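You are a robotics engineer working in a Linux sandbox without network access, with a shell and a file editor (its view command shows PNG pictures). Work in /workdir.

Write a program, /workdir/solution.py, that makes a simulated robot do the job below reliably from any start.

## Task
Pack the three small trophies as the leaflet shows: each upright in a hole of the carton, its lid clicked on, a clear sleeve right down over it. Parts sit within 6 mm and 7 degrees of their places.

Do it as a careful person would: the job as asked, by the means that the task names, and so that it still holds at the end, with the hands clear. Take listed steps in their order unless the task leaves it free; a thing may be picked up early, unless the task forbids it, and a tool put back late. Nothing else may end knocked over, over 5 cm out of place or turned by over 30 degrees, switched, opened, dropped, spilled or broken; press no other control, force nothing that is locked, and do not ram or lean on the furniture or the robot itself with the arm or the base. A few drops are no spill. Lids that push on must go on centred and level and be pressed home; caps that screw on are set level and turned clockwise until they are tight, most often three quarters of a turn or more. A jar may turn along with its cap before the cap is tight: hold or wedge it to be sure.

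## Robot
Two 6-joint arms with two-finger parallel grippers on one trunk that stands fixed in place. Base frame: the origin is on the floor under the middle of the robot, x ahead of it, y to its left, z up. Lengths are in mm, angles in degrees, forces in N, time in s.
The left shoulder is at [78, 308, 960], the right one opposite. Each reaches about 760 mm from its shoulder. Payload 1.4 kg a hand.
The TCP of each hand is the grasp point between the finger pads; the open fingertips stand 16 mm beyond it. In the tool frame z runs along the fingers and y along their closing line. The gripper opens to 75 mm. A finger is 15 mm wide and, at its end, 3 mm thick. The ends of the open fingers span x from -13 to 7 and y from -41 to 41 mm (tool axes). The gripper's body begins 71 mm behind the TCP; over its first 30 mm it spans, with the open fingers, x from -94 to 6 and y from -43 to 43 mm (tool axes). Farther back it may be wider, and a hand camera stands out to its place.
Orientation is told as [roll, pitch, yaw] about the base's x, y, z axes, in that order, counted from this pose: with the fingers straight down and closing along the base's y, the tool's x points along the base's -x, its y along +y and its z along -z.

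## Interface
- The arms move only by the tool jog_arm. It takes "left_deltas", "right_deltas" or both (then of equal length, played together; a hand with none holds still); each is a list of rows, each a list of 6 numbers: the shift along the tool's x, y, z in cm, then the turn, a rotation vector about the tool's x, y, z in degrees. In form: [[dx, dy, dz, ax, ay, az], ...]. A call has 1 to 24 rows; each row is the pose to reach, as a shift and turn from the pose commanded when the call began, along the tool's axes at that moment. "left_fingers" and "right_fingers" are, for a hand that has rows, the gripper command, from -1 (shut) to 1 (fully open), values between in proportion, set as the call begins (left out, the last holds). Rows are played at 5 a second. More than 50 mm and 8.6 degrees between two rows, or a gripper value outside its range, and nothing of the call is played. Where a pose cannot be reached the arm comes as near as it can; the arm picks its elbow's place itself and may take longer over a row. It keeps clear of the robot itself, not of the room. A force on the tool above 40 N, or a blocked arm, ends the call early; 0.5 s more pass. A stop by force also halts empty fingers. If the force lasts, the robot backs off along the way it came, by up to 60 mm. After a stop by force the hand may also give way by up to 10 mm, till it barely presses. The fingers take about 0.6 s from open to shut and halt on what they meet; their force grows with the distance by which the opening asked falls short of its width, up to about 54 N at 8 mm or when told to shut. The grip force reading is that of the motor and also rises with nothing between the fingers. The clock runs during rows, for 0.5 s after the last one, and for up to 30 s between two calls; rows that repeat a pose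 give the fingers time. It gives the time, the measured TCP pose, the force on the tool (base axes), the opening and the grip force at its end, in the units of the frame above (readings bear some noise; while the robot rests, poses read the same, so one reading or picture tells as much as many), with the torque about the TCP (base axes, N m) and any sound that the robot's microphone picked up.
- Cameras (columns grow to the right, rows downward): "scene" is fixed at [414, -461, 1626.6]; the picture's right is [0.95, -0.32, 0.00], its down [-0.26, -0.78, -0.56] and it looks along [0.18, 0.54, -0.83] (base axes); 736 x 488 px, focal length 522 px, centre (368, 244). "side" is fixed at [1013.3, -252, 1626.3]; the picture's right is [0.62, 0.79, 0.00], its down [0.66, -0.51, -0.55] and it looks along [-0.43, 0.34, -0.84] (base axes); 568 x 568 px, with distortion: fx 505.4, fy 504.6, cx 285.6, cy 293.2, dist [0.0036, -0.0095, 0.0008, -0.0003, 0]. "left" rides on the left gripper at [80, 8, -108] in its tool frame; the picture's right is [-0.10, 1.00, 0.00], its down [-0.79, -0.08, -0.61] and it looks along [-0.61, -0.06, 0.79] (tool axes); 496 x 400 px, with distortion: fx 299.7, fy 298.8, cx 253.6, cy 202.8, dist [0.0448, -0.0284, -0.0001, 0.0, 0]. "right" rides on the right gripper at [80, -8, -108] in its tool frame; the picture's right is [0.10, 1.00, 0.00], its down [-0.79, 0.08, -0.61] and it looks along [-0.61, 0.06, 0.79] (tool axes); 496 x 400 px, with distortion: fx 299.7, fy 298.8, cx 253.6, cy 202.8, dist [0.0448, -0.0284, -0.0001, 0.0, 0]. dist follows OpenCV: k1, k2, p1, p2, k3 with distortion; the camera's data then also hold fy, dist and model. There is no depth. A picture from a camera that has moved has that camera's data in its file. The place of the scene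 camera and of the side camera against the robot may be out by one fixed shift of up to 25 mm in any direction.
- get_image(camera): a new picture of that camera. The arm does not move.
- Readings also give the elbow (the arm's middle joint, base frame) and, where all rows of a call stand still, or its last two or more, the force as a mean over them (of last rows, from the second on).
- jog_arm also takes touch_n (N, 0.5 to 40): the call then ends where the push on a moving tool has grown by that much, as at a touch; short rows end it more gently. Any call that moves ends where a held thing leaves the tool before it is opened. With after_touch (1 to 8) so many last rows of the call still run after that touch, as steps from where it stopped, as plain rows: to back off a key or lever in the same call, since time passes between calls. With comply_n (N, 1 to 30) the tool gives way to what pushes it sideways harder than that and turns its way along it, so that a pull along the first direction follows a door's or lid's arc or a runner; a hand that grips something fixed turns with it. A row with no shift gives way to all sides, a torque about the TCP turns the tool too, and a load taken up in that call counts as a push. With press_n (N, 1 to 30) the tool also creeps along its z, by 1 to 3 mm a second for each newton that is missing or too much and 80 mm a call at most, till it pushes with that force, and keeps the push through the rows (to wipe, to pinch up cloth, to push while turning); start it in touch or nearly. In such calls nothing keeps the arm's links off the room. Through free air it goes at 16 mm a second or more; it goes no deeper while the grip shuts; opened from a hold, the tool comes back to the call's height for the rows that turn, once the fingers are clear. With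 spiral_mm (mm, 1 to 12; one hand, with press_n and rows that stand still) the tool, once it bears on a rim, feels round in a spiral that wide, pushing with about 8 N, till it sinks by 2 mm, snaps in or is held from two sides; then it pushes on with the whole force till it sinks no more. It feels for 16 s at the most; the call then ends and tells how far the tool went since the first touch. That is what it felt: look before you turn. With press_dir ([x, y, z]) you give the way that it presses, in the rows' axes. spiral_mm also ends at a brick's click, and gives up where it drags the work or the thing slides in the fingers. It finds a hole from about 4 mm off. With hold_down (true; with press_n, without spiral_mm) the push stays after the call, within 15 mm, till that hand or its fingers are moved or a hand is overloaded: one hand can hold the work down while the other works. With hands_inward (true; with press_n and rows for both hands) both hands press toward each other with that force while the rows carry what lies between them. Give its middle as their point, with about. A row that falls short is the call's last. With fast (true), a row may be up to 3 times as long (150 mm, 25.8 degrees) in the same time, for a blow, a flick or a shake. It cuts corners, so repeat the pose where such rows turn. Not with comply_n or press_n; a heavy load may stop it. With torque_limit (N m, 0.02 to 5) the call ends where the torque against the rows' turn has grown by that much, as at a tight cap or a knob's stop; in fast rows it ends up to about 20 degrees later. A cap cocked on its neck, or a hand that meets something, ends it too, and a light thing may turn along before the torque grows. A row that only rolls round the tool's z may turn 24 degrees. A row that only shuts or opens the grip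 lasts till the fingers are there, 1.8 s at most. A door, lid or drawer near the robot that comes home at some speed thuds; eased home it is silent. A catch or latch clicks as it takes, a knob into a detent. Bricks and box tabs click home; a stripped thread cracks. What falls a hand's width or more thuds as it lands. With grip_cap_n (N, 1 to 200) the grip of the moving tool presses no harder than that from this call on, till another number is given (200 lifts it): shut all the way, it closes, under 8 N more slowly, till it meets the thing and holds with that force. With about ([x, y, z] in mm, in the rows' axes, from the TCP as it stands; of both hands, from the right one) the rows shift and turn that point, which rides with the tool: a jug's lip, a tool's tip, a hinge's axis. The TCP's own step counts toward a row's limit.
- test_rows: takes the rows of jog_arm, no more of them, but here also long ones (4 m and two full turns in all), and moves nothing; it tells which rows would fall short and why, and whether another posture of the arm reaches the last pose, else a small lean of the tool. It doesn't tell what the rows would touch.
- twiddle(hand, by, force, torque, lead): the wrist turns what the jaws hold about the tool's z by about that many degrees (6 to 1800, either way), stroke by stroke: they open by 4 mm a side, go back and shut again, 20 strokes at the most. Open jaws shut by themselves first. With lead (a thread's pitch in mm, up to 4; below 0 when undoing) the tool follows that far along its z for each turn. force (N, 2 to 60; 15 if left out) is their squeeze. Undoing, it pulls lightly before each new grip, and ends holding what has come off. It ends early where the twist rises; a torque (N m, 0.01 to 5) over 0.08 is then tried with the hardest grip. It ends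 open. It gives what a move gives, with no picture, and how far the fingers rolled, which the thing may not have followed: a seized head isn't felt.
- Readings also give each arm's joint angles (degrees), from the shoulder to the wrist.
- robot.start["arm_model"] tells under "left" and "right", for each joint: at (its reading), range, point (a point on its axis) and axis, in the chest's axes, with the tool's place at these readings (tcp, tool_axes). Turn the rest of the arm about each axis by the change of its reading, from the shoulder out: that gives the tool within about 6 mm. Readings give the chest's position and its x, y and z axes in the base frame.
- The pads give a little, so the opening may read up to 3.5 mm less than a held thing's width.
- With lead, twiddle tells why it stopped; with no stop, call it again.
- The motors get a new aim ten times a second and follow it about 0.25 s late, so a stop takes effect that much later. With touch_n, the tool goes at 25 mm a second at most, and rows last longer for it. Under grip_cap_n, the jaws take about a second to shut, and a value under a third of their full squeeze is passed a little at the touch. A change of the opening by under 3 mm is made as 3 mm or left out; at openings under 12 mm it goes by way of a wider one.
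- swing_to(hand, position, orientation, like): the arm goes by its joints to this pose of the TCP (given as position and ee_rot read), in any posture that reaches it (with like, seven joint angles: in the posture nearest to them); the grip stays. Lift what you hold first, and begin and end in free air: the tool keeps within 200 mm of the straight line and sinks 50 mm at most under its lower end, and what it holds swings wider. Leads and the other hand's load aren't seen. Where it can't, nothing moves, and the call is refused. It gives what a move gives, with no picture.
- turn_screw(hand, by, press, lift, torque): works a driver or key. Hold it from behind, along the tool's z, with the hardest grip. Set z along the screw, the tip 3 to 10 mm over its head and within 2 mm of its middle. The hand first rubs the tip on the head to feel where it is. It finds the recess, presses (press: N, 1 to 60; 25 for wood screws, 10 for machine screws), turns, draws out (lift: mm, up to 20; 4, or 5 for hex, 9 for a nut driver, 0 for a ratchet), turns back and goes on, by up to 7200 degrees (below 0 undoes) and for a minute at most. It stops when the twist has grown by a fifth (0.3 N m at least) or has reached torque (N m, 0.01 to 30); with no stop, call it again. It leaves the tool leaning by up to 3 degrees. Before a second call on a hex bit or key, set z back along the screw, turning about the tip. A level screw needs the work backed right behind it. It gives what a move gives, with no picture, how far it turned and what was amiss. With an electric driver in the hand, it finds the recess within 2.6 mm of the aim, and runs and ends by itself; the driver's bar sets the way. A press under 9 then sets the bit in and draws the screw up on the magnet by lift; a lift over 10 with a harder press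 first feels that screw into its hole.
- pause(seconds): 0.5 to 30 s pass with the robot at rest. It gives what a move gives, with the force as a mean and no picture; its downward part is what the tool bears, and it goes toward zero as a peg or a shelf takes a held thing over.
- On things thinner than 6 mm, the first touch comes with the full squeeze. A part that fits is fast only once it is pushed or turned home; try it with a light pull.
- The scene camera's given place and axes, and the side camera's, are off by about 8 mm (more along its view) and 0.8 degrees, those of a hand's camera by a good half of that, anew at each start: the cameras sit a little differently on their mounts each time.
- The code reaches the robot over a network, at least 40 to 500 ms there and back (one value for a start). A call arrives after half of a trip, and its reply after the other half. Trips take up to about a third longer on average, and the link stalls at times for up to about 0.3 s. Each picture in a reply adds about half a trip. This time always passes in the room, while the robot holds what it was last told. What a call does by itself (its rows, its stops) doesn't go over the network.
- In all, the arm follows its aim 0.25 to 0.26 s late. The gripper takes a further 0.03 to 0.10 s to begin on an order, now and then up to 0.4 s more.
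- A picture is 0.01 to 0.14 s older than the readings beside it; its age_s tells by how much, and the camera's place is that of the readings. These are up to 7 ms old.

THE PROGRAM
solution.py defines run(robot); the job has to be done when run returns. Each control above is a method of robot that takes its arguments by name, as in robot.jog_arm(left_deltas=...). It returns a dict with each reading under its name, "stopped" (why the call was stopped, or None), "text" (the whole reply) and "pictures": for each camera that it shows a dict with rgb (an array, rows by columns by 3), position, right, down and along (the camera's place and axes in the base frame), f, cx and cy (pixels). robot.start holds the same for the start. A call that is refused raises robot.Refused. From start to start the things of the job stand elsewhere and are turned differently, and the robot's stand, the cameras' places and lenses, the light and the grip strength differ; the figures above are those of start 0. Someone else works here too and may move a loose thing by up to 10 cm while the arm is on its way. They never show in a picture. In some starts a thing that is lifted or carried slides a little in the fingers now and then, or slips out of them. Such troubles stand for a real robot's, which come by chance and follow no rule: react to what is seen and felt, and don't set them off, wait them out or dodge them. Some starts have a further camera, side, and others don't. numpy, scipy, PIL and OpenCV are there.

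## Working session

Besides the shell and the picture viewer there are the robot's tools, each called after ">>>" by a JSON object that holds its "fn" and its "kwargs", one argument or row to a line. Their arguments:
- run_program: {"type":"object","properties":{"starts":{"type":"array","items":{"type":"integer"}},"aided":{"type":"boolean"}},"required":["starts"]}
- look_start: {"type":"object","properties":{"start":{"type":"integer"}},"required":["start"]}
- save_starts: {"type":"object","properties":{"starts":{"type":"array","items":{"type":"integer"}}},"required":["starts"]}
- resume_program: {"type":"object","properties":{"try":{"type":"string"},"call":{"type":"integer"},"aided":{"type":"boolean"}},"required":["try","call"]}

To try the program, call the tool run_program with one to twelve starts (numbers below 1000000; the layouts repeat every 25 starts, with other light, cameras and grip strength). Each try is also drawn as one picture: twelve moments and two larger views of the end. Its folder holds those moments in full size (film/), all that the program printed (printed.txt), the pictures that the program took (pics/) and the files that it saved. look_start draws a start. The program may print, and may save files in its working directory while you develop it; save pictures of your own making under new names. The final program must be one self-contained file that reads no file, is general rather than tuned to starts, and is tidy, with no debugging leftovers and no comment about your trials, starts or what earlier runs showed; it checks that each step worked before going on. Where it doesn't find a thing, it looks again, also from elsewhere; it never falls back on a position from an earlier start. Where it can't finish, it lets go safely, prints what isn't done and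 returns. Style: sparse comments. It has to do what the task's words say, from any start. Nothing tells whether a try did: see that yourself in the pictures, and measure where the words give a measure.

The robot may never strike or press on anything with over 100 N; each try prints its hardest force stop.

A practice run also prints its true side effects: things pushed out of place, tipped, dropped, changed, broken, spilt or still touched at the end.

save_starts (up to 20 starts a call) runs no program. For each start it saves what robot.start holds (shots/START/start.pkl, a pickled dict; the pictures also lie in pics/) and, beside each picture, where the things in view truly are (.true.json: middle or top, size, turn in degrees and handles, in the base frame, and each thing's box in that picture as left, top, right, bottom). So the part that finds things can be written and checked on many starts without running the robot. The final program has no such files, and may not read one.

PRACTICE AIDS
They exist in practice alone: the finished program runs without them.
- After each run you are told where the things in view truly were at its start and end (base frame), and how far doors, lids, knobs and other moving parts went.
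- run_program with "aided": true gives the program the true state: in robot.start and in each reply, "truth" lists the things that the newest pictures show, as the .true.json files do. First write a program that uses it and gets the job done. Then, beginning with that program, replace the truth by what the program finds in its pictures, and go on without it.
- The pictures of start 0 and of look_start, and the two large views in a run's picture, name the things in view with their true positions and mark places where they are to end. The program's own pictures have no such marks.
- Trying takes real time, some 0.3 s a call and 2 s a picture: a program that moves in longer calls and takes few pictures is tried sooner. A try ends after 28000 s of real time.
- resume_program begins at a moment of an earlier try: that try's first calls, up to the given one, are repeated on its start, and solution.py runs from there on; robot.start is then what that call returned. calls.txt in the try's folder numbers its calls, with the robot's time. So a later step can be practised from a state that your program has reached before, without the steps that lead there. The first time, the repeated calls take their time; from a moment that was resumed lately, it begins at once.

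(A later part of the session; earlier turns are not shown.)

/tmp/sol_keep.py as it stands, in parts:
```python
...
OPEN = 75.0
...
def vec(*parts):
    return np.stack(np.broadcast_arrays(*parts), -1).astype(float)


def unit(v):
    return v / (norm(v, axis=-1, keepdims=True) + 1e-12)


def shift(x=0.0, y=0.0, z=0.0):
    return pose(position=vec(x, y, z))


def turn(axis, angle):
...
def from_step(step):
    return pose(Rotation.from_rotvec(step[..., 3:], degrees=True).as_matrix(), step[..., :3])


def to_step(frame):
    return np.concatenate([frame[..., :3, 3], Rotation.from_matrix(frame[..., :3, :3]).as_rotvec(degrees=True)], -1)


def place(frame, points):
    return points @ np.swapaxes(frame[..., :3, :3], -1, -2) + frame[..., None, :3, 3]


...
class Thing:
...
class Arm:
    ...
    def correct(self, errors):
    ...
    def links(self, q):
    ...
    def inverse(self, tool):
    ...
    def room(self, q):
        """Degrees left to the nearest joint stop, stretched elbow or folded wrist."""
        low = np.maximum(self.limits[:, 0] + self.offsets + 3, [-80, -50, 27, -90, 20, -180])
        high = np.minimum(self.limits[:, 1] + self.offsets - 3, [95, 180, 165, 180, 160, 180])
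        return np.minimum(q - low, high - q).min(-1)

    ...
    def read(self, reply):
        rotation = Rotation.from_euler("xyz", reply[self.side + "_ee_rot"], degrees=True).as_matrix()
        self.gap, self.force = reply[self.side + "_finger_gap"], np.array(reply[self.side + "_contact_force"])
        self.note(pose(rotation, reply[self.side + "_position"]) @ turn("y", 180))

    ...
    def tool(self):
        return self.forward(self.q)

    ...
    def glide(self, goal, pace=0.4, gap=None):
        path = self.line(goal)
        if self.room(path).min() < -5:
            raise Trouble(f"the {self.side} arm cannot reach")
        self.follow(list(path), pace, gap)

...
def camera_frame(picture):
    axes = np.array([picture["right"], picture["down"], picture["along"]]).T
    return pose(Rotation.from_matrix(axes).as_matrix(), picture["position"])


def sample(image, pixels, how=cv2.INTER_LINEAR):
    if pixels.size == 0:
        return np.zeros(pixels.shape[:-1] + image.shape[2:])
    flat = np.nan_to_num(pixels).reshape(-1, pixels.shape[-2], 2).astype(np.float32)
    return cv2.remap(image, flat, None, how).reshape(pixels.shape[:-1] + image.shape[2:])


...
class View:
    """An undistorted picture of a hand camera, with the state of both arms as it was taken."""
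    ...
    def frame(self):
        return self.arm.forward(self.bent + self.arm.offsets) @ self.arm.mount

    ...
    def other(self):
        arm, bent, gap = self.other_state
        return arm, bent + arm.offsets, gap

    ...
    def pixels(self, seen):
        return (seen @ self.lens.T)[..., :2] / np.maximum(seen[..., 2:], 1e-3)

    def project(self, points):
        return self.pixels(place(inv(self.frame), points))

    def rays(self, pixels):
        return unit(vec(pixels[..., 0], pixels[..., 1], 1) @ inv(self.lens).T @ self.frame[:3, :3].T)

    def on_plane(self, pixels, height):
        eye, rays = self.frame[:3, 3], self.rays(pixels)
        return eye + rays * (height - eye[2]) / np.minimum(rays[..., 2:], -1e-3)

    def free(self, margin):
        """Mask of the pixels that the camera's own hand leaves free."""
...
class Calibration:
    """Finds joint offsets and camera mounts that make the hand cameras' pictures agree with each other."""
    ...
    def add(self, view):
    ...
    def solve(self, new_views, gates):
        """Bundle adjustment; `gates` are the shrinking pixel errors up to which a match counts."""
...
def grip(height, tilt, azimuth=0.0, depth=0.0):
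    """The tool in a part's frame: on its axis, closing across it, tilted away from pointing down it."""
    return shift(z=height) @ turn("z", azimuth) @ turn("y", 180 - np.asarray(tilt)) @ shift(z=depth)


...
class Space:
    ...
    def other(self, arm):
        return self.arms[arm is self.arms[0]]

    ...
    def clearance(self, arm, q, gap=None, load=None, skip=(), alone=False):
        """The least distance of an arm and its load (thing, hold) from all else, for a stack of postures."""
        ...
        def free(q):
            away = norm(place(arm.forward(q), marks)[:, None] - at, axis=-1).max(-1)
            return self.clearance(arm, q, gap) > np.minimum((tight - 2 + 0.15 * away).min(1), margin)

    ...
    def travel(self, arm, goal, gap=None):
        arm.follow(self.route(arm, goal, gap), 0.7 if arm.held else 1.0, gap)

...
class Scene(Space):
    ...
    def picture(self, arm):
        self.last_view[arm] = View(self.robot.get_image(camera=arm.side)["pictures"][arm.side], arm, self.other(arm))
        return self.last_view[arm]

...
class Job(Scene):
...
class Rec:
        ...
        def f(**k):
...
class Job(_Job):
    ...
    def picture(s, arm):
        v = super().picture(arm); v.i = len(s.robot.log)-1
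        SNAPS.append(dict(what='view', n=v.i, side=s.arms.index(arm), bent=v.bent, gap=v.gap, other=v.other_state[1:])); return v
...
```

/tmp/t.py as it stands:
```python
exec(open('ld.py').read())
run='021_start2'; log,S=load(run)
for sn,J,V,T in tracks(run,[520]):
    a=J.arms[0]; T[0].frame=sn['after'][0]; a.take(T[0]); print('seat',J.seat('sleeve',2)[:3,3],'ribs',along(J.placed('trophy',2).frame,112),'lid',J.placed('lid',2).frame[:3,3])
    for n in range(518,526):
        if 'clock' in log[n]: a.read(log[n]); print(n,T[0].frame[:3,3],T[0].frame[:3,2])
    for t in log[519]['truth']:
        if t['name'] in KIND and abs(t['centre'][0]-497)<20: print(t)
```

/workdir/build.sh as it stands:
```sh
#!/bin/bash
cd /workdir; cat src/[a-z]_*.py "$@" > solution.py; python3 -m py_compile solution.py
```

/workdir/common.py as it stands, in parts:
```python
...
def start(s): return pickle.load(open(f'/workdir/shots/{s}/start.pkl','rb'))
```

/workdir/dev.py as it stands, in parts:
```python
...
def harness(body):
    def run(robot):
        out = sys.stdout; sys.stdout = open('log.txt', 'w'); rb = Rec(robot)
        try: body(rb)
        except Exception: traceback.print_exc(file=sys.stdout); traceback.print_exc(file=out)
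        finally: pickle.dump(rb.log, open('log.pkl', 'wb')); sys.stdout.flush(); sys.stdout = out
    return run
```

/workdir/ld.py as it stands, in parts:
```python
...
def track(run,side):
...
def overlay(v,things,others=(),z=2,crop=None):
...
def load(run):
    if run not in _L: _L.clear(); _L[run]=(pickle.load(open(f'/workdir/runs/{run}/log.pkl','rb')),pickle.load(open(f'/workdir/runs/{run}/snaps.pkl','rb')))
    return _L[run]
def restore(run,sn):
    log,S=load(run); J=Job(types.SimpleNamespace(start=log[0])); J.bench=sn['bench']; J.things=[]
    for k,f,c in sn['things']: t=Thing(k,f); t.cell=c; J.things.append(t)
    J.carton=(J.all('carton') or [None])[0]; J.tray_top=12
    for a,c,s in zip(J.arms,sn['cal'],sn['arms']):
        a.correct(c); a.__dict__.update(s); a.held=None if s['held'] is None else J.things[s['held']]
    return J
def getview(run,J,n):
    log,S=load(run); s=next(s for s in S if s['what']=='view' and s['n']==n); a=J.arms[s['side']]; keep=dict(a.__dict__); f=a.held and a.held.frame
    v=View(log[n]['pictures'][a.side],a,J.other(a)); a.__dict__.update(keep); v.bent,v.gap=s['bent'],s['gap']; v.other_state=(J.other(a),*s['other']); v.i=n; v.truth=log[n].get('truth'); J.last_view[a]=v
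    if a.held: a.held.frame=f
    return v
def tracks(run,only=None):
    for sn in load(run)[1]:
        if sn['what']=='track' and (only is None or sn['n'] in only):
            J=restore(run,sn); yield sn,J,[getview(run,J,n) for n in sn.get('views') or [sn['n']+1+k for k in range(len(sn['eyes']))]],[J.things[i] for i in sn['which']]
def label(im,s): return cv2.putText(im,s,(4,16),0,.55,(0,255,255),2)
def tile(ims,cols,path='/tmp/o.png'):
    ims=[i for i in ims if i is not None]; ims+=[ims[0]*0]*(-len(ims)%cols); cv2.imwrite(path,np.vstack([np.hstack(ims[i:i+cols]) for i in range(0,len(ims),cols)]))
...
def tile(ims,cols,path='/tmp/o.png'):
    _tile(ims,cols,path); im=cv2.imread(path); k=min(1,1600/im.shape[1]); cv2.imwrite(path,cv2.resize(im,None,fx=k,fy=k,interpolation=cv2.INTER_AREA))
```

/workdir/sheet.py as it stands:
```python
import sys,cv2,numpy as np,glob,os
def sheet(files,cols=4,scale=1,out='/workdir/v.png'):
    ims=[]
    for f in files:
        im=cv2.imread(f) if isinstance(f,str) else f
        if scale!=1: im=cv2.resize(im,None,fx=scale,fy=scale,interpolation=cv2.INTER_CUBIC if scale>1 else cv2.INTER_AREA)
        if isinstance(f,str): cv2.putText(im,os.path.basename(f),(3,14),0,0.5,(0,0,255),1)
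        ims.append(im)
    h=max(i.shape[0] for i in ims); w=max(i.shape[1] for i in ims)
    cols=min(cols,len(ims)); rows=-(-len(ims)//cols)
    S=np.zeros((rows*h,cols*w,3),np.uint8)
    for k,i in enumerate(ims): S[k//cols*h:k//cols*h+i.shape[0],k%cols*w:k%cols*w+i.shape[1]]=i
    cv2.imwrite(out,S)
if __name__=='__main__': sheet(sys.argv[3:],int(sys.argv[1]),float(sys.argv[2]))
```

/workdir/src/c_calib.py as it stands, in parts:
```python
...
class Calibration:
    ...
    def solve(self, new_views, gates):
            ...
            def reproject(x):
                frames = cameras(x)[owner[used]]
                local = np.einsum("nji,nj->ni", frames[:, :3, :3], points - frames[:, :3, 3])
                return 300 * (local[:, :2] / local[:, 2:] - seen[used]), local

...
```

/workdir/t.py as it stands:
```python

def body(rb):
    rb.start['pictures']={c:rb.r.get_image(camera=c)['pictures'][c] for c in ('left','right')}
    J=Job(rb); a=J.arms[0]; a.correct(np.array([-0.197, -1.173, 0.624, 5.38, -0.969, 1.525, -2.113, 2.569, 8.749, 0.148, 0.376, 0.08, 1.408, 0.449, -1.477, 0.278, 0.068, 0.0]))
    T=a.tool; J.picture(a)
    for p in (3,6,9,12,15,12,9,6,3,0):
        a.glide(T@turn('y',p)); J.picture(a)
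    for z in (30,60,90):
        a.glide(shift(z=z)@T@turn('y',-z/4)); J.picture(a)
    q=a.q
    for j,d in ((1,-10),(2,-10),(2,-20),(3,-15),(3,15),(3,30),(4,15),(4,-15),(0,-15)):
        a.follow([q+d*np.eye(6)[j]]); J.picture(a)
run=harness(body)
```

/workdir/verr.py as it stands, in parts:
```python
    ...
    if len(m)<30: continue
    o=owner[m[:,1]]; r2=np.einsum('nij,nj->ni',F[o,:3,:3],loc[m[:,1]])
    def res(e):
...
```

View /tmp/o.png

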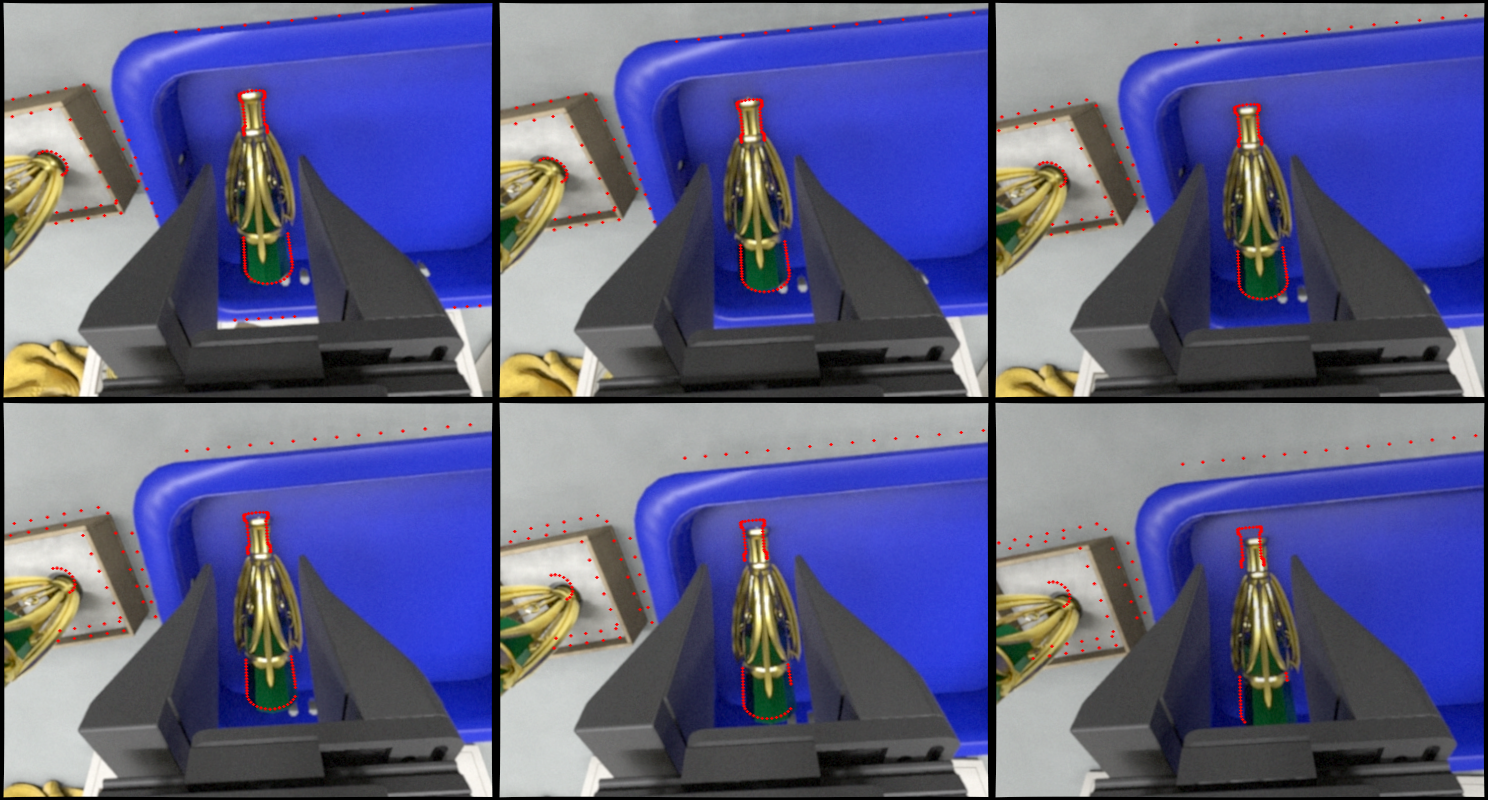

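```bash
cd /workdir && export OMP_NUM_THREADS=1; cat > x2.py <<'EOF'
exec(open('ld.py').read())
from scipy.optimize import least_squares
run='027_start111'; log,S=load(run); L=pickle.load(open('runs/030_start111/log.pkl','rb'))
sn,J,V,T=next(tracks(run,[244])); a=J.arms[0]; W=[]
for r in L[1:]:
    if 'tag' in r: a.gap=38.8; W.append(View(r['pictures']['left'],a,J.arms[1]))
G=lambda v:cv2.cvtColor(v.rgb,cv2.COLOR_RGB2GRAY)
p0=cv2.goodFeaturesToTrack(G(W[0]),300,.01,5,mask=W[0].free(10))
def flow(seq):
    p=p0; ok=np.ones(len(p),bool); out=[]
    for u,v in zip(seq,seq[1:]):
        g=v.project(u.on_plane(p[:,0],770)).astype(np.float32)[:,None]
        q,st,e=cv2.calcOpticalFlowPyrLK(G(u),G(v),p,g.copy(),winSize=(13,13),maxLevel=2,flags=cv2.OPTFLOW_USE_INITIAL_FLOW)
        ok=ok&(st[:,0]>0)&(e[:,0]<14)&(sample(v.free(6).astype(np.float32),q[:,0])>.9); p=q; out.append((q[:,0],ok))
    return out
# triangulate from the good views
good=[W[0],W[11],W[12],W[13]]; F=[(p0[:,0],np.ones(len(p0),bool))]+flow(good); ok=F[-1][1]
A=0;b=0
for v,(p,_) in zip(good,F):
    r=v.rays(p); P=np.eye(3)-r[:,:,None]*r[:,None]; A=A+P; b=b+P@v.frame[:3,3]
X=np.linalg.solve(A,b[...,None])[...,0]; ok&=np.max([norm(v.project(X)-p,axis=1) for v,(p,_) in zip(good,F)],0)<1.5; ok&=(X[:,2]>725)&(X[:,2]<850); print(ok.sum(),np.percentile(X[ok],[0,50,100],axis=0))
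seq=W[:6]+[getview(run,J,242)]
for v,(p,k) in zip(seq[1:],flow(seq)):
    k=k&ok; tool=v.frame@inv(a.mount); piv=shift(*tool[:3,3])
    r=least_squares(lambda e:(v.pixels(place(inv(piv@from_step(e)@inv(piv)@v.frame),X[k]))-p[k]).ravel(),np.zeros(6),loss='soft_l1')
    print(k.sum(),v.bent.round(),'tcp',r.x.round(1),'dq',(a.inverse(piv@from_step(r.x)@inv(piv)@tool)-v.bent-a.offsets).round(1),np.median(np.abs(r.fun)).round(2))
for r in L[1:12]:
    if 'tag' not in r: print(r['left_joint angles'],r['left_position'],r['left_ee_rot'],r['left_contact_force'],r['left_wrist_torque'])
EOF
python3 x2.py | sed 's/  */ /g'
```

```text
65 [[438.33 17.27 736.31]
 [504.4 167.18 773.8 ]
 [636.91 196.72 836.52]]
65 [18. 40. 81. 57. 90. 13.] tcp [-0.8 0.3 -1. -0.5 -1.1 0.1] dq [-0.1 -1.3 2.2 -2. -0.2 -0. ] 0.28
62 [17. 43. 76. 62. 89. 13.] tcp [-5.6 -0.1 -2.6 -1. -2.5 -0. ] dq [ 0.1 -3.7 6.3 -5.2 -0.3 0.1] 0.36
57 [17. 46. 72. 66. 89. 13.] tcp [-9.3 -0.6 -3.5 -1.5 -3.2 -0.3] dq [ 0.3 -5.4 9.1 -7.2 -0.5 0. ] 0.44
52 [17. 49. 68. 70. 88. 12.] tcp [-12.9 -1. -4.6 -1.8 -4.1 -0.3] dq [ 0.5 -7.3 12.4 -9.6 -0.5 0.1] 0.54
33 [17. 53. 62. 75. 87. 12.] tcp [-17.5 -1.2 -5.8 -1.9 -5.7 -0.7] dq [ 0.9 -10.2 17.2 -13.1 -0.2 0.2] 0.46
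19 [16. 59. 51. 80. 87. 11.] tcp [-25.9 -5.8 -8.4 -0.8 -8.7 -1.3] dq [ 2.4 -15.8 27.5 -20.4 1.5 1.5] 0.47
[17.5, 39.2, 0.0, 80.9, 57.4, 90.0, 13.2] [435.0, 171.1, 851.5] [-0.6, -2.4, -4.3] [-7.1, 2.5, -1.0] [0.01, -0.07, 0.03]
[17.3, 42.4, 0.0, 76.1, 62.1, 89.2, 12.6] [435.4, 170.8, 851.6] [-0.6, 0.6, -4.6] [-2.5, 0.4, 0.0] [0.02, -0.04, 0.02]
[17.0, 45.3, 0.0, 71.9, 66.3, 88.5, 12.5] [434.2, 170.5, 850.0] [-0.7, 3.7, -4.5] [-4.2, 0.7, -0.5] [0.02, -0.06, 0.04]
[16.8, 48.2, 0.0, 67.7, 70.4, 87.9, 12.1] [433.1, 170.9, 849.0] [-0.8, 6.6, -4.6] [-4.3, 0.8, 0.6] [0.03, -0.05, 0.01]
[16.8, 51.9, 0.0, 62.3, 75.1, 87.3, 11.5] [432.7, 169.9, 847.5] [-0.7, 9.7, -5.2] [-11.8, 3.0, -0.1] [-0.1, -0.06, -0.06]
```

```bash
cd /workdir && ls runs/030_start111/film; python3 - <<'EOF'
exec(open('ld.py').read())
P=sorted(glob.glob('runs/030_start111/film/*.png')); ims=[cv2.imread(p) for p in P]; print([i.shape for i in ims][:3]); tile([ims[0],ims[3]],2)
EOF
head -14 runs/030_start111/calls.txt | tr '\n' ';'
```

```text
00_484s.png
01_484s.png
02_484s.png
03_511s.png
04_511s.png
05_511s.png
06_511s.png
07_511s.png
08_511s.png
09_521s.png
10_521s.png
11_521s.png
[(400, 640, 3), (400, 640, 3), (400, 640, 3)]
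1 2.0 s jog_arm;2 4.0 s jog_arm;3 6.4 s jog_arm;4 6.4 s get_image;5 8.9 s jog_arm;6 8.9 s get_image;7 11.8 s jog_arm;8 11.8 s get_image;9 14.9 s jog_arm;10 14.9 s get_image;11 17.8 s jog_arm;12 17.8 s get_image;13 21.2 s jog_arm;14 21.3 s get_image;
```

View /tmp/o.png

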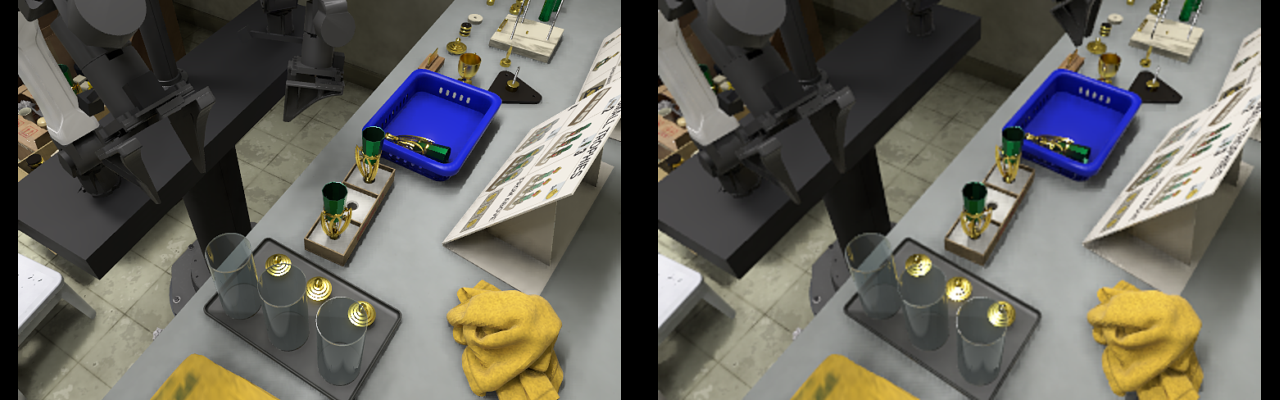

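```bash
cd /workdir && python3 - <<'EOF'
s=open('t.py').read(); i=s.index('    T=a.tool'); 
open('t.py','w').write(s[:i]+'''    T=a.tool
    for p in (-15,0,15,22):
        a.glide(T@turn('y',p)); J.picture(a); rb.get_image(camera='scene')
run=harness(body)
''')
EOF
./build.sh dev.py t.py
```

```text
(no output)
```

>>> {"fn": "resume_program", "kwargs": {
  "try": "027_start111",
  "call": 243
}}

```text
start 111: the program ran to its end; ended at 498 s after 12 calls; force stops 0; side effects: none; picture: runs/031_start111/film.png
truly, at the start (base frame, mm): three-cell carton middle [454.0, -48.0, 760.0], turned -88.0 degrees; small trophy middle [505.0, 338.0, 770.0], turned 168.0 degrees; clear sleeve middle [380.0, -324.0, 825.0], turned -93.0 degrees; small trophy middle [503.0, 257.0, 770.0], turned 5.0 degrees; clear sleeve middle [482.0, -330.0, 825.0], turned -93.0 degrees; small trophy middle [496.0, 176.0, 770.0], turned -175.0 degrees; clear sleeve middle [584.0, -336.0, 825.0], turned -93.0 degrees; small lid middle [397.0, -233.0, 764.0], turned -93.0 degrees; small lid middle [487.0, -238.0, 764.0], turned -93.0 degrees; small lid middle [577.0, -243.0, 764.0], turned -93.0 degrees; champion plate middle [405.0, 500.0, 776.0], turned -92.0 degrees; slotted block middle [405.0, 500.0, 755.0], turned -92.0 degrees; small crate middle [502.0, 257.0, 771.0], turned -93.0 degrees; two-handled cup middle [505.0, 487.0, 777.0], turned -92.0 degrees; sleeve tray middle [484.0, -290.0, 747.0], turned -93.0 degrees; knobbed lid middle [434.0, 619.0, 760.0], turned -92.0 degrees
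truly, at the end (base frame, mm): three-cell carton middle [454.0, -48.0, 760.0], turned -88.0 degrees; small trophy middle [454.0, -125.0, 819.0], turned 132.0 degrees; clear sleeve middle [380.0, -324.0, 825.0], turned -93.0 degrees; small trophy middle [451.0, 38.0, 819.0], turned 81.0 degrees; clear sleeve middle [482.0, -330.0, 825.0], turned -93.0 degrees; small trophy middle [496.0, 176.0, 770.0], turned -175.0 degrees; clear sleeve middle [584.0, -336.0, 825.0], turned -93.0 degrees; small lid middle [397.0, -233.0, 764.0], turned -93.0 degrees; small lid middle [487.0, -238.0, 764.0], turned -93.0 degrees; small lid middle [577.0, -243.0, 764.0], turned -93.0 degrees; small crate middle [502.0, 257.0, 771.0], turned -93.0 degrees; packing leaflet middle [768.0, 163.0, 874.0], turned -99.0 degrees; two-handled cup middle [505.0, 487.0, 777.0], turned -92.0 degrees; champion plate middle [405.0, 500.0, 776.0], turned -92.0 degrees; slotted block middle [405.0, 500.0, 755.0], turned -92.0 degrees; folded yellow t-shirt middle [490.0, -534.0, 793.0], turned -92.0 degrees
Traceback (most recent call last):
  File "solution.py", line 1575, in run
    try: body(rb)
         ~~~~^^^^
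  File "solution.py", line 1585, in body
    a.glide(T@turn('y',p)); J.picture(a); rb.get_image(camera='scene')
    ~~~~~~~^^^^^^^^^^^^^^^
  File "solution.py", line 354, in glide
    self.follow(list(path), pace, gap)
    ~~~~~~~~~~~^^^^^^^^^^^^^^^^^^^^^^^
  File "solution.py", line 342, in follow
    raise Trouble(f"the {self.side} arm was held up ({reply['stopped']})")
<run_path>.Trouble: the left arm was held up (None)
```

```bash
cd /workdir && export OMP_NUM_THREADS=1; cat > x3.py <<'EOF'
exec(open('ld.py').read())
run='027_start111'; log,S=load(run); L=pickle.load(open('runs/031_start111/log.pkl','rb'))
sn,J,V,T=next(tracks(run,[244])); a=J.arms[0]; ims=[]
for r in L[1:]:
    if 'tag' not in r: a.read(r)
    elif 'scene' in r['pictures']:
        p=r['pictures']['scene']; im=np.ascontiguousarray(np.uint8(255*(p['rgb']/255.)**.6)[...,::-1]); P=np.array([f[:3,3] for f in a.links(a.q)]+[a.tool[:3,3],(a.tool@a.mount)[:3,3]])
        c=place(inv(camera_frame(p)),P); u=c[:,:2]/c[:,2:]*p['f']+[p['cx'],p['cy']]
        for x in u: cv2.circle(im,tuple(x.astype(int)),3,(0,0,255),-1)
        ims.append(label(im,str(a.q.round())))
print(p['position']); tile(ims,2)
EOF
python3 x3.py
```

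```text
[ 695.2 -586.5 1504.3]
```

View /tmp/o.png

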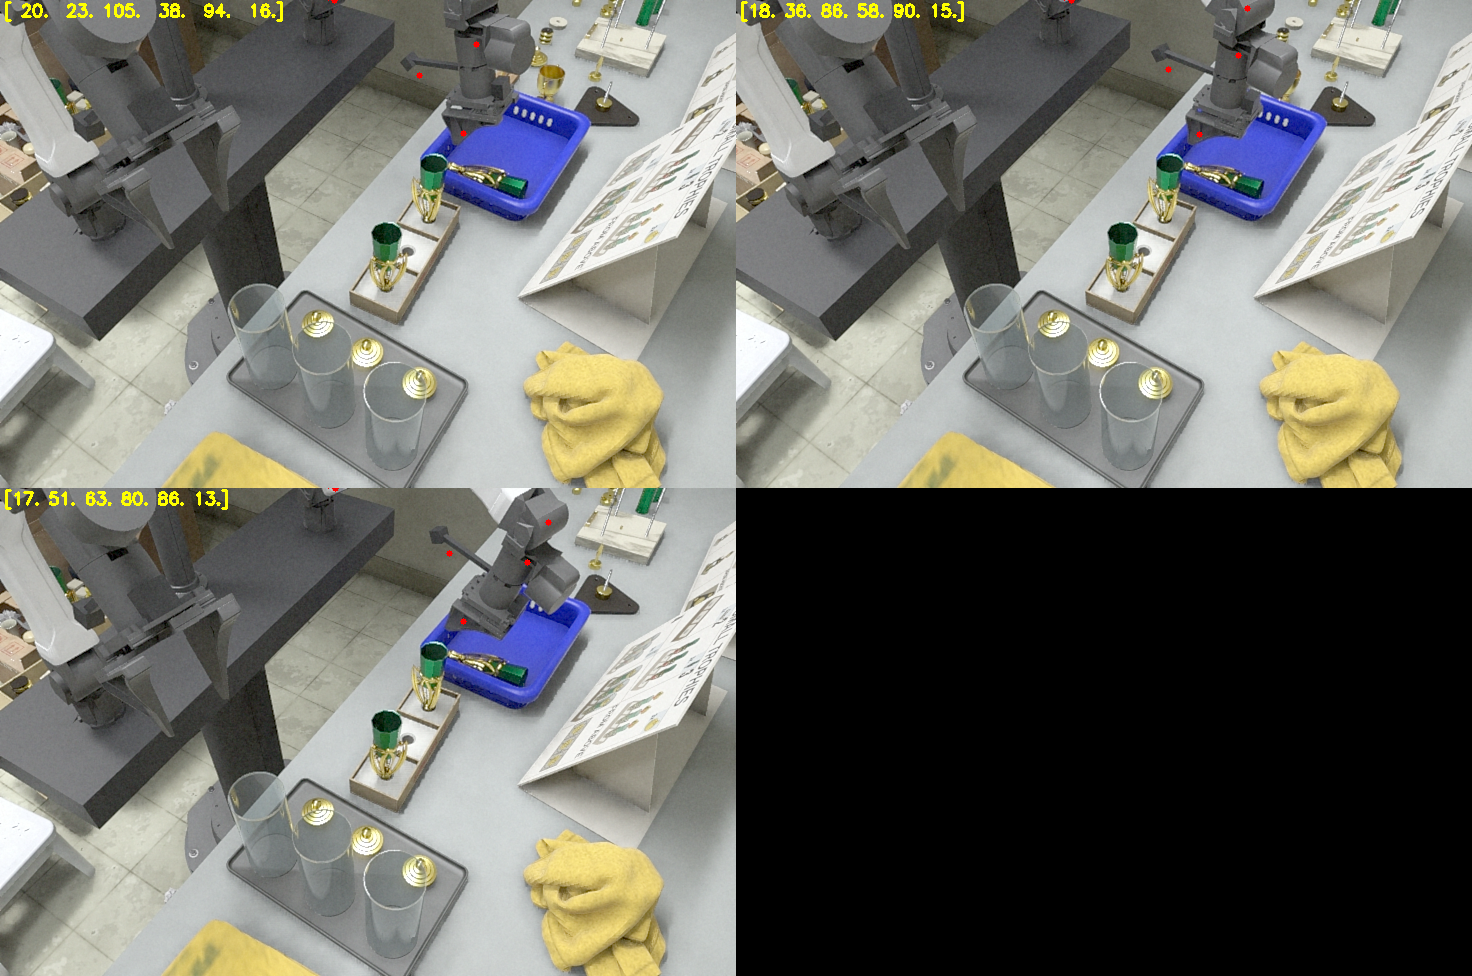

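```bash
cd /workdir && export OMP_NUM_THREADS=1; cat > x4.py <<'EOF'
exec(open('ld.py').read())
run='027_start111'; log,S=load(run); L=pickle.load(open('runs/031_start111/log.pkl','rb'))
sn,J,V,T=next(tracks(run,[244])); a=J.arms[0]; ims=[]; cr=[]
for r in L[1:]:
    if 'tag' not in r: a.read(r); print(r['left_joint angles'],r['left_position'],r['left_ee_rot'],r['left_contact_force'],r['left_wrist_torque'])
    elif 'left' in r['pictures']:
        v=View(r['pictures']['left'],a,J.arms[1]); ims.append(overlay(v,J.things,J.things,1)); print(v.frame[:3,3],v.frame[:3,2],r['pictures']['left']['position'],r['pictures']['left']['along'])
    else: cr.append(cv2.resize(np.uint8(255*(r['pictures']['scene']['rgb'][:160,385:583]/255.)**.55)[...,::-1],(496,400),interpolation=cv2.INTER_CUBIC))
tile(ims+cr,3)
EOF
python3 x4.py
```

```text
[20.1, 23.7, 0.0, 103.7, 32.6, 95.4, 14.9] [436.5, 166.7, 859.7] [-0.2, -20.7, -4.3] [2.1, 0.0, -0.6] [-0.03, 0.04, 0.0]
[343.84 187.6  929.05] [ 0.79 -0.09 -0.6 ] [326.4 183.2 931.8] [ 0.84 -0.12 -0.53]
[18.1, 36.2, 0.0, 85.0, 52.8, 90.9, 13.6] [437.1, 168.6, 853.8] [-0.5, -6.0, -4.4] [-1.5, 0.0, -0.1] [-0.01, -0.07, 0.02]
[367.5  186.   950.93] [ 0.62 -0.08 -0.78] [348.8 184.4 951.4] [ 0.68 -0.12 -0.72]
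[16.6, 51.7, 0.0, 62.4, 75.1, 87.2, 11.5] [432.9, 171.6, 848.4] [-0.8, 9.7, -4.9] [-3.8, 0.8, 0.5] [-0.01, -0.04, 0.02]
[396.01 185.87 967.05] [ 0.39 -0.07 -0.92] [374.4 186.  966.4] [ 0.46 -0.11 -0.88]
[16.0, 60.1, 0.0, 50.2, 80.8, 85.7, 10.8] [449.5, 166.5, 836.4] [-2.1, 11.6, -5.0] [-5.8, 1.3, -1.8] [-0.16, -0.57, 0.01]
```

View /tmp/o.png

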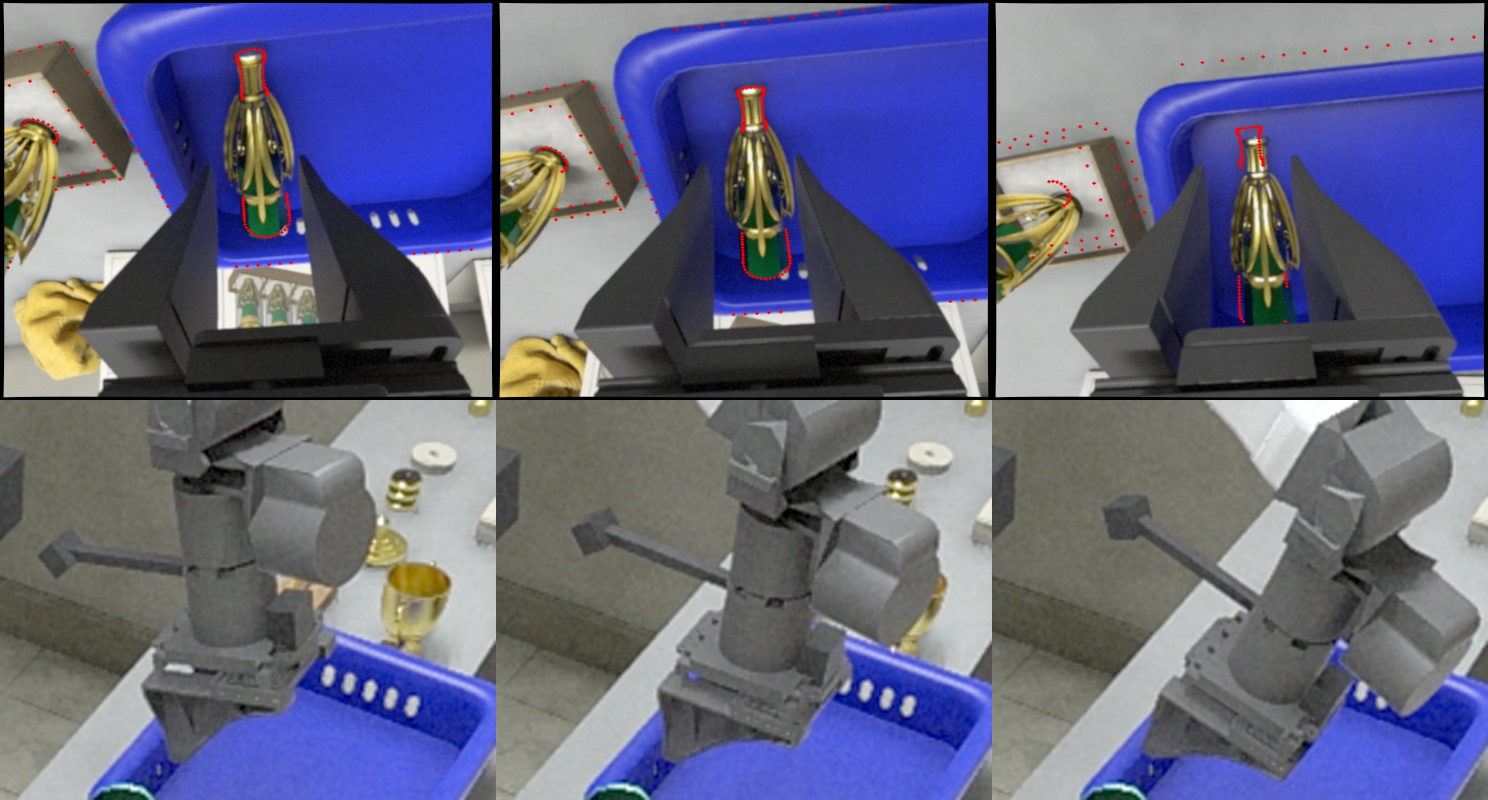

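```bash
cd /workdir && export OMP_NUM_THREADS=1; cat > mkexp.py <<'EOF'
exec(open('ld.py').read())
run,k=sys.argv[1],int(sys.argv[2]); log,S=load(run); sn=[s for s in S if s['what']=='advance'][0]; J=restore(run,sn); a=J.arms[k]
v=getview(run,J,[s['n'] for s in S if s['what']=='view' and s['side']==k][0]); rng=np.random.default_rng(1); Q=[]
c=J.carton.middle; az,rise,far,roll,up,aside=rng.uniform([0,35,200,0,0,-15],[360,85,450,360,20,15],(300000,6)).T
cam=shift(*c)@grip(0,rise-90,az,-far)@turn('z',roll)@turn('x',-up)@turn('y',aside); q=a.inverse(cam@inv(a.mount)); ok=(a.room(q)>2)&(q[:,3]<70)&(np.abs(q[:,5])<100); q=q[ok]; q=q[J.clearance(a,q,OPEN)>50]
for e in np.linspace(125,36,44): Q.append(q[np.abs(q[:,2]-e).argmin()])
print(sn['n'],np.array(Q).round()[::6])
open('t.py','w').write(f'''
def body(rb):
    rb.start['pictures']={{c:rb.r.get_image(camera=c)['pictures'][c] for c in ('left','right')}}
    J=Job(rb); a=J.arms[{k}]; J.bench=np.array({J.bench.tolist()}); J.things=[Thing(k,np.array(f)) for k,f in {[(t.kind,t.frame.round(4).tolist()) for t in J.things]}]
    for b,c in zip(J.arms,{[c.round(3).tolist() for c in sn["cal"]]}): b.correct(np.array(c))
    for q in {np.round(Q,1).tolist()}:
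        try: J.travel(a,np.array(q))
        except Trouble as e: print(e)
        J.picture(a)
run=harness(body)
''')
EOF
python3 mkexp.py 027_start111 0; ./build.sh dev.py t.py
```

```text
52 [[ 41.  13. 125.   3.  89.  56.]
 [ 36.  -1. 113.  35.  70.  66.]
 [ 20.  31. 100.  32.  51.  59.]
 [ 13.  44.  88.  60.  39.  82.]
 [ 10.  43.  75.  66.  39.  56.]
 [ 28.  47.  63.  56.  51. -91.]
 [ 42.  54.  50.  66.  90.  87.]
 [ 38.  62.  37.  68.  81. -26.]]
```

>>> {"fn": "resume_program", "kwargs": {
  "try": "027_start111",
  "call": 52
}}

```text
start 111: the program ran to its end; ended at 218 s after 91 calls; force stops 0; side effects: none; picture: runs/032_start111/film.png
truly, at the start (base frame, mm): three-cell carton middle [454.0, -48.0, 760.0], turned -88.0 degrees; small trophy middle [505.0, 338.0, 770.0], turned 168.0 degrees; clear sleeve middle [380.0, -324.0, 825.0], turned -93.0 degrees; small trophy middle [503.0, 257.0, 770.0], turned 5.0 degrees; clear sleeve middle [482.0, -330.0, 825.0], turned -93.0 degrees; small trophy middle [496.0, 176.0, 770.0], turned -175.0 degrees; clear sleeve middle [584.0, -336.0, 825.0], turned -93.0 degrees; small lid middle [397.0, -233.0, 764.0], turned -93.0 degrees; small lid middle [487.0, -238.0, 764.0], turned -93.0 degrees; small lid middle [577.0, -243.0, 764.0], turned -93.0 degrees; champion plate middle [405.0, 500.0, 776.0], turned -92.0 degrees; slotted block middle [405.0, 500.0, 755.0], turned -92.0 degrees; small crate middle [502.0, 257.0, 771.0], turned -93.0 degrees; two-handled cup middle [505.0, 487.0, 777.0], turned -92.0 degrees; sleeve tray middle [484.0, -290.0, 747.0], turned -93.0 degrees; knobbed lid middle [434.0, 619.0, 760.0], turned -92.0 degrees
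truly, at the end (base frame, mm): three-cell carton middle [454.0, -48.0, 760.0], turned -88.0 degrees; small trophy middle [505.0, 338.0, 770.0], turned 168.0 degrees; clear sleeve middle [380.0, -324.0, 825.0], turned -93.0 degrees; small trophy middle [503.0, 257.0, 770.0], turned 5.0 degrees; clear sleeve middle [482.0, -330.0, 825.0], turned -93.0 degrees; small trophy middle [496.0, 176.0, 770.0], turned -175.0 degrees; clear sleeve middle [584.0, -336.0, 825.0], turned -93.0 degrees; small lid middle [397.0, -233.0, 764.0], turned -93.0 degrees; small lid middle [487.0, -238.0, 764.0], turned -93.0 degrees; small lid middle [577.0, -243.0, 764.0], turned -93.0 degrees; sleeve tray middle [484.0, -290.0, 747.0], turned -93.0 degrees; small crate middle [502.0, 257.0, 771.0], turned -93.0 degrees; packing leaflet middle [768.0, 163.0, 874.0], turned -99.0 degrees; folded yellow t-shirt middle [490.0, -534.0, 793.0], turned -92.0 degrees; yellow t-shirt middle [804.0, -168.0, 773.0], its own corners (two of the hem, then the upper outer ends) [[724.0, -170.0, 742.0], [797.0, -164.0, 742.0], [850.0, -268.0, 742.0], [751.0, -90.0, 742.0]], the middle of its top edge [887.0, -193.0, 746.0], 20% lying open; folded yellow t-shirt middle [498.0, -529.0, 772.0], turned -90.0 degrees
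```

```bash
cd /workdir && export OMP_NUM_THREADS=1; cat > free.py <<'EOF'
# free-pose bundle adjustment: free.py run exprun arm
exec(open('ld.py').read())
run,ex,K=sys.argv[1],sys.argv[2],int(sys.argv[3]); log,S=load(run); sn=[s for s in S if s['what']=='advance'][0]; J=restore(run,sn); a=J.arms[K]
V=[getview(run,J,s['n']) for s in S if s['what']=='view' and s['n']<=sn['n']]
for i,r in enumerate(pickle.load(open(f'runs/{ex}/log.pkl','rb'))[1:]):
    if 'tag' not in r: [b.read(r) for b in J.arms]
    else: V.append(View(r['pictures'][a.side],a,J.other(a))); V[-1].i=1000+i
C=Calibration(J.arms)
for v in V: C.add(v)
V=C.views; M=np.vstack(C.matches); owner=np.repeat(np.arange(len(V)),[len(v.spots) for v in V]); n=len(V)
seen=np.vstack([(v.spots-v.lens[:2,2])/np.diag(v.lens)[:2] for v in V]); F0=np.array([v.frame for v in V]); E=np.zeros((n,6))
sp=np.array([[1.5]*3+[.3]*3 if v.bent[2]>88 or (v.arm is not a and v.bent[2]>60) else [20]*3+[4]*3 for v in V]).ravel()
for gate in (30,30,12,12,6,6,3,3,2,2,1.5,1.5):
    fr=(F0@from_step(E))[owner]; rays,eyes=unit(np.einsum("nij,nj->ni",fr[:,:3,:3],vec(*seen.T,1))),fr[:,:3,3]
    f,s=(np.cross(eyes[M[:,0]]-eyes[M[:,1]],rays[m]) for m in M.T); good=M[np.abs(300*(f*rays[M[:,1]]).sum(1)/np.sqrt((f**2+s**2).sum(1)))<gate]
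    if gate>4: used,track=good.ravel(),np.repeat(np.arange(len(good)),2)
    else:
        lab=connected_components(sparse.coo_matrix((np.ones(len(good)),good.T),(len(seen),)*2),directed=False)[1]; used=np.unique(good); track=np.unique(lab[used],return_inverse=True)[1]
    g=sparse.csr_matrix((np.ones(len(used)),(track,np.arange(len(used))))); sm=lambda A:(g@A.reshape(len(used),-1)).reshape(-1,*A.shape[1:])
    def rp(E):
        fr=(F0@from_step(E))[owner[used]]; l=np.einsum("nji,nj->ni",fr[:,:3,:3],P-fr[:,:3,3]); return 300*(l[:,:2]/l[:,2:]-seen[used]),l
    ac,pull=np.eye(3)-rays[used,:,None]*rays[used,None,:],np.ones((len(used),1,1))
    for _ in range(4):
        P=np.linalg.solve(sm(ac*pull)+1e-9*np.eye(3),sm(ac@eyes[used,:,None]*pull))[track][...,0]; miss,l=rp(E)
        tr=(l[:,2]>80)*(l[:,2]<4000)/(1+(miss**2).sum(1)/(gate/3)**2); pull=(tr*(300/np.maximum(l[:,2],80))**2+1e-6)[:,None,None]
    w=np.sqrt(tr)[:,None,None]; B=300/l[:,2,None,None]*np.concatenate([np.tile(np.eye(2),(len(used),1,1)),-(l[:,:2]/l[:,2:])[...,None]],-1)@fr[used,:3,:3].transpose(0,2,1)*w
    A=np.stack([(rp(E+e)[0]-miss)*1e3 for e in 1e-3*np.eye(6)],-1)*w; r=(miss*w[...,0]).ravel(); m=len(used)
    As=sparse.bsr_matrix((A,owner[used],np.arange(m+1)),(2*m,6*n)).tocsr(); Bs=sparse.bsr_matrix((B,track,np.arange(m+1))).tocsr(); t=track.max()+1
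    Hi=sparse.bsr_matrix((inv(sm(B.transpose(0,2,1)@B)+1e-7*np.eye(3)),np.arange(t),np.arange(t+1))).tocsr(); W=As.T@Bs
    H=(As.T@As-W@Hi@W.T).toarray()+np.diag(sp**-2.); E-=np.linalg.solve(H,As.T@r-W@Hi@(Bs.T@r)+E.ravel()/sp**2).reshape(n,6)
print(np.median(norm(miss,axis=1))); out=[]
for i,(v,e) in enumerate(zip(V,E)):
    b=v.arm; T0=v.frame@inv(b.mount); T=v.frame@from_step(e)@inv(b.mount); k=int(tr[owner[used]==i].sum()); out.append((b.side,v.bent,T,k))
    if b is a: print(k,v.bent.round().astype(int),'p',(T-T0)[:3,3].round(1),'r',to_step(T@inv(T0))[3:].round(1),'dq',(b.inverse(T)-b.inverse(T0)).round(1))
pickle.dump(out,open(f'/tmp/free_{ex}.pkl','wb'))
EOF
python3 free.py 027_start111 032_start111 0 | sed 's/  */ /g;s/\[ /[/g' | awk 'NR<13 || NR%2==0'
```

```text
0.3559386944347176
0 [-55 0 100 60 105 -20] p [0. 0. 0.] r [0. -0. -0.] dq [0. 0. 0. 0. 0. 0.]
52 [-25 18 85 72 75 40] p [-2.3 0.9 -1.7] r [-0.1 -0.4 0.1] dq [-0.4 -0.6 1.3 -0.8 -0.3 -0.3]
182 [0 -14 100 58 90 0] p [-0.3 -0. 0.4] r [-0. 0. 0.1] dq [-0. -0. -0.1 0.1 0. 0.1]
49 [25 24 76 70 110 -50] p [-28.5 5. -30.6] r [-1.4 -7.2 0.2] dq [2.1 -12.1 23.4 -17.7 2.2 2.1]
112 [45 14 84 46 80 20] p [0.1 0.9 0.2] r [-0. 0. -0.] dq [-0.1 -0.1 0.1 0.1 -0.1 -0.1]
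182 [-12 -15 95 60 90 0] p [-0.4 0.4 0. ] r [-0. 0. -0.] dq [-0.1 -0. 0. 0.1 -0.1 -0.1]
93 [7 28 78 64 102 2] p [-0.7 -3.7 6.4] r [0.7 0.9 0.2] dq [0.8 1. -2.8 2.9 0.6 0.9]
101 [30 24 102 46 125 54] p [0.1 0.4 -0.3] r [0.2 0.1 0. ] dq [-0. 0.2 -0.2 0.2 0.1 0. ]
106 [25 39 71 51 58 23] p [-5.2 -1.9 1.4] r [0.3 -0.2 -0.1] dq [0.6 -1.1 1.2 -0.4 0.5 0.4]
144 [50 25 89 46 106 65] p [0.3 0.6 -0.6] r [0.2 -0. -0.1] dq [-0. 0.1 0. -0. 0.1 -0.1]
74 [41 26 93 12 52 65] p [-0.2 -0.4 -0.4] r [0. -0.2 0. ] dq [0.1 -0. 0.1 -0.2 0.2 -0. ]
64 [40 13 123 15 84 83] p [-0. -0.9 0.2] r [0.1 -0. -0.1] dq [0.2 0.1 -0.3 0.2 0.1 0. ]
98 [42 -3 118 22 87 -96] p [0.2 -0.6 -1.7] r [0.1 0.2 -0. ] dq [0. 0.3 -0.1 -0. -0.1 0.1]
27 [30 22 114 3 69 -97] p [0.1 -0.4 0.2] r [0.1 0.4 0.2] dq [0.1 0.1 -0.4 0.5 0. 0.3]
87 [35 15 110 18 81 -44] p [0.4 -0.5 0.3] r [-0.1 -0. -0.1] dq [-0. 0. -0.1 -0. -0.1 -0. ]
166 [23 3 105 36 82 -53] p [0.4 -0.7 -0.1] r [-0.1 0.1 -0.1] dq [0. 0.2 -0.2 0. -0.1 -0. ]
106 [37 27 102 20 83 81] p [1. 0.5 -0.3] r [0.2 -0. 0. ] dq [-0.1 0.2 -0.3 0.2 0.1 -0.1]
89 [21 34 98 20 55 74] p [0.5 0.6 -0.4] r [-0. -0.1 0.1] dq [-0.1 -0. 0.2 -0.3 0.1 0. ]
124 [37 4 93 54 73 36] p [0.6 -0.7 1.3] r [-0.1 -0.1 0.2] dq [0. 0. -0.3 0. 0. 0.2]
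113 [31 21 89 41 73 81] p [0.5 0.4 0.3] r [0.1 -0.1 -0. ] dq [-0. 0.1 -0.2 0.2 0.1 -0.1]
154 [6 43 85 57 24 77] p [-2.1 -1.8 0.8] r [0. 0.1 -0.1] dq [0.3 -0.4 0.5 -0.3 -0. 0.4]
49 [31 32 81 53 75 96] p [-1.5 -2.7 -0.6] r [1.1 -0.3 0. ] dq [0.8 0.2 -0.6 0.5 1.2 0.6]
135 [26 25 77 65 74 -21] p [-0.5 0.6 -1.7] r [-0. 0.1 0. ] dq [-0.1 -0.1 0.5 -0.3 -0.1 -0. ]
72 [30 31 73 48 74 -86] p [-0.6 0.1 -1.1] r [-0.4 0.3 0.3] dq [-0.1 -0.1 0.4 -0.4 -0.3 0.4]
104 [24 38 69 56 48 97] p [-4.7 -2.2 -0.2] r [0.2 0.1 -0.3] dq [0.5 -0.6 0.9 -0.3 0.2 0.2]
29 [32 48 65 59 81 72] p [-4.8 -1.5 1.3] r [0.8 -0. -0.2] dq [0.7 -0.5 0.4 0.4 0.7 0.5]
56 [21 55 61 50 45 51] p [-12.3 -5.3 3.4] r [0.1 0. -1.1] dq [1.1 -2.1 3. -0.9 0.1 0. ]
66 [32 52 57 54 72 80] p [-12.2 -2.7 1.6] r [-0.1 0.1 -0.7] dq [0.9 -2.4 4. -1.7 -0.1 0.3]
100 [36 45 52 62 77 57] p [-11.2 -3.1 0.4] r [0.4 0.1 -0.9] dq [1.2 -1.6 2.5 -0.7 0.4 0.2]
88 [23 61 49 60 38 80] p [-19.5 -8. 2. ] r [0.1 0.2 -0.9] dq [1.7 -4.4 7.8 -4.2 0.1 1.3]
61 [41 52 44 65 83 -80] p [-13.1 -6.3 -0.5] r [0. 0.4 -0.7] dq [1.4 -1.8 3.2 -1.2 -0.1 0.8]
50 [40 58 44 63 80 97] p [-16.9 -5.5 -1.7] r [0.4 -0.1 -0.7] dq [1.8 -3.1 5.9 -2.8 0.6 1. ]
53 [38 62 39 62 82 -28] p [-21.3 -6.9 2. ] r [-0.2 0.2 -1. ] dq [2. -5.3 9.5 -4.4 -0.1 1. ]
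```

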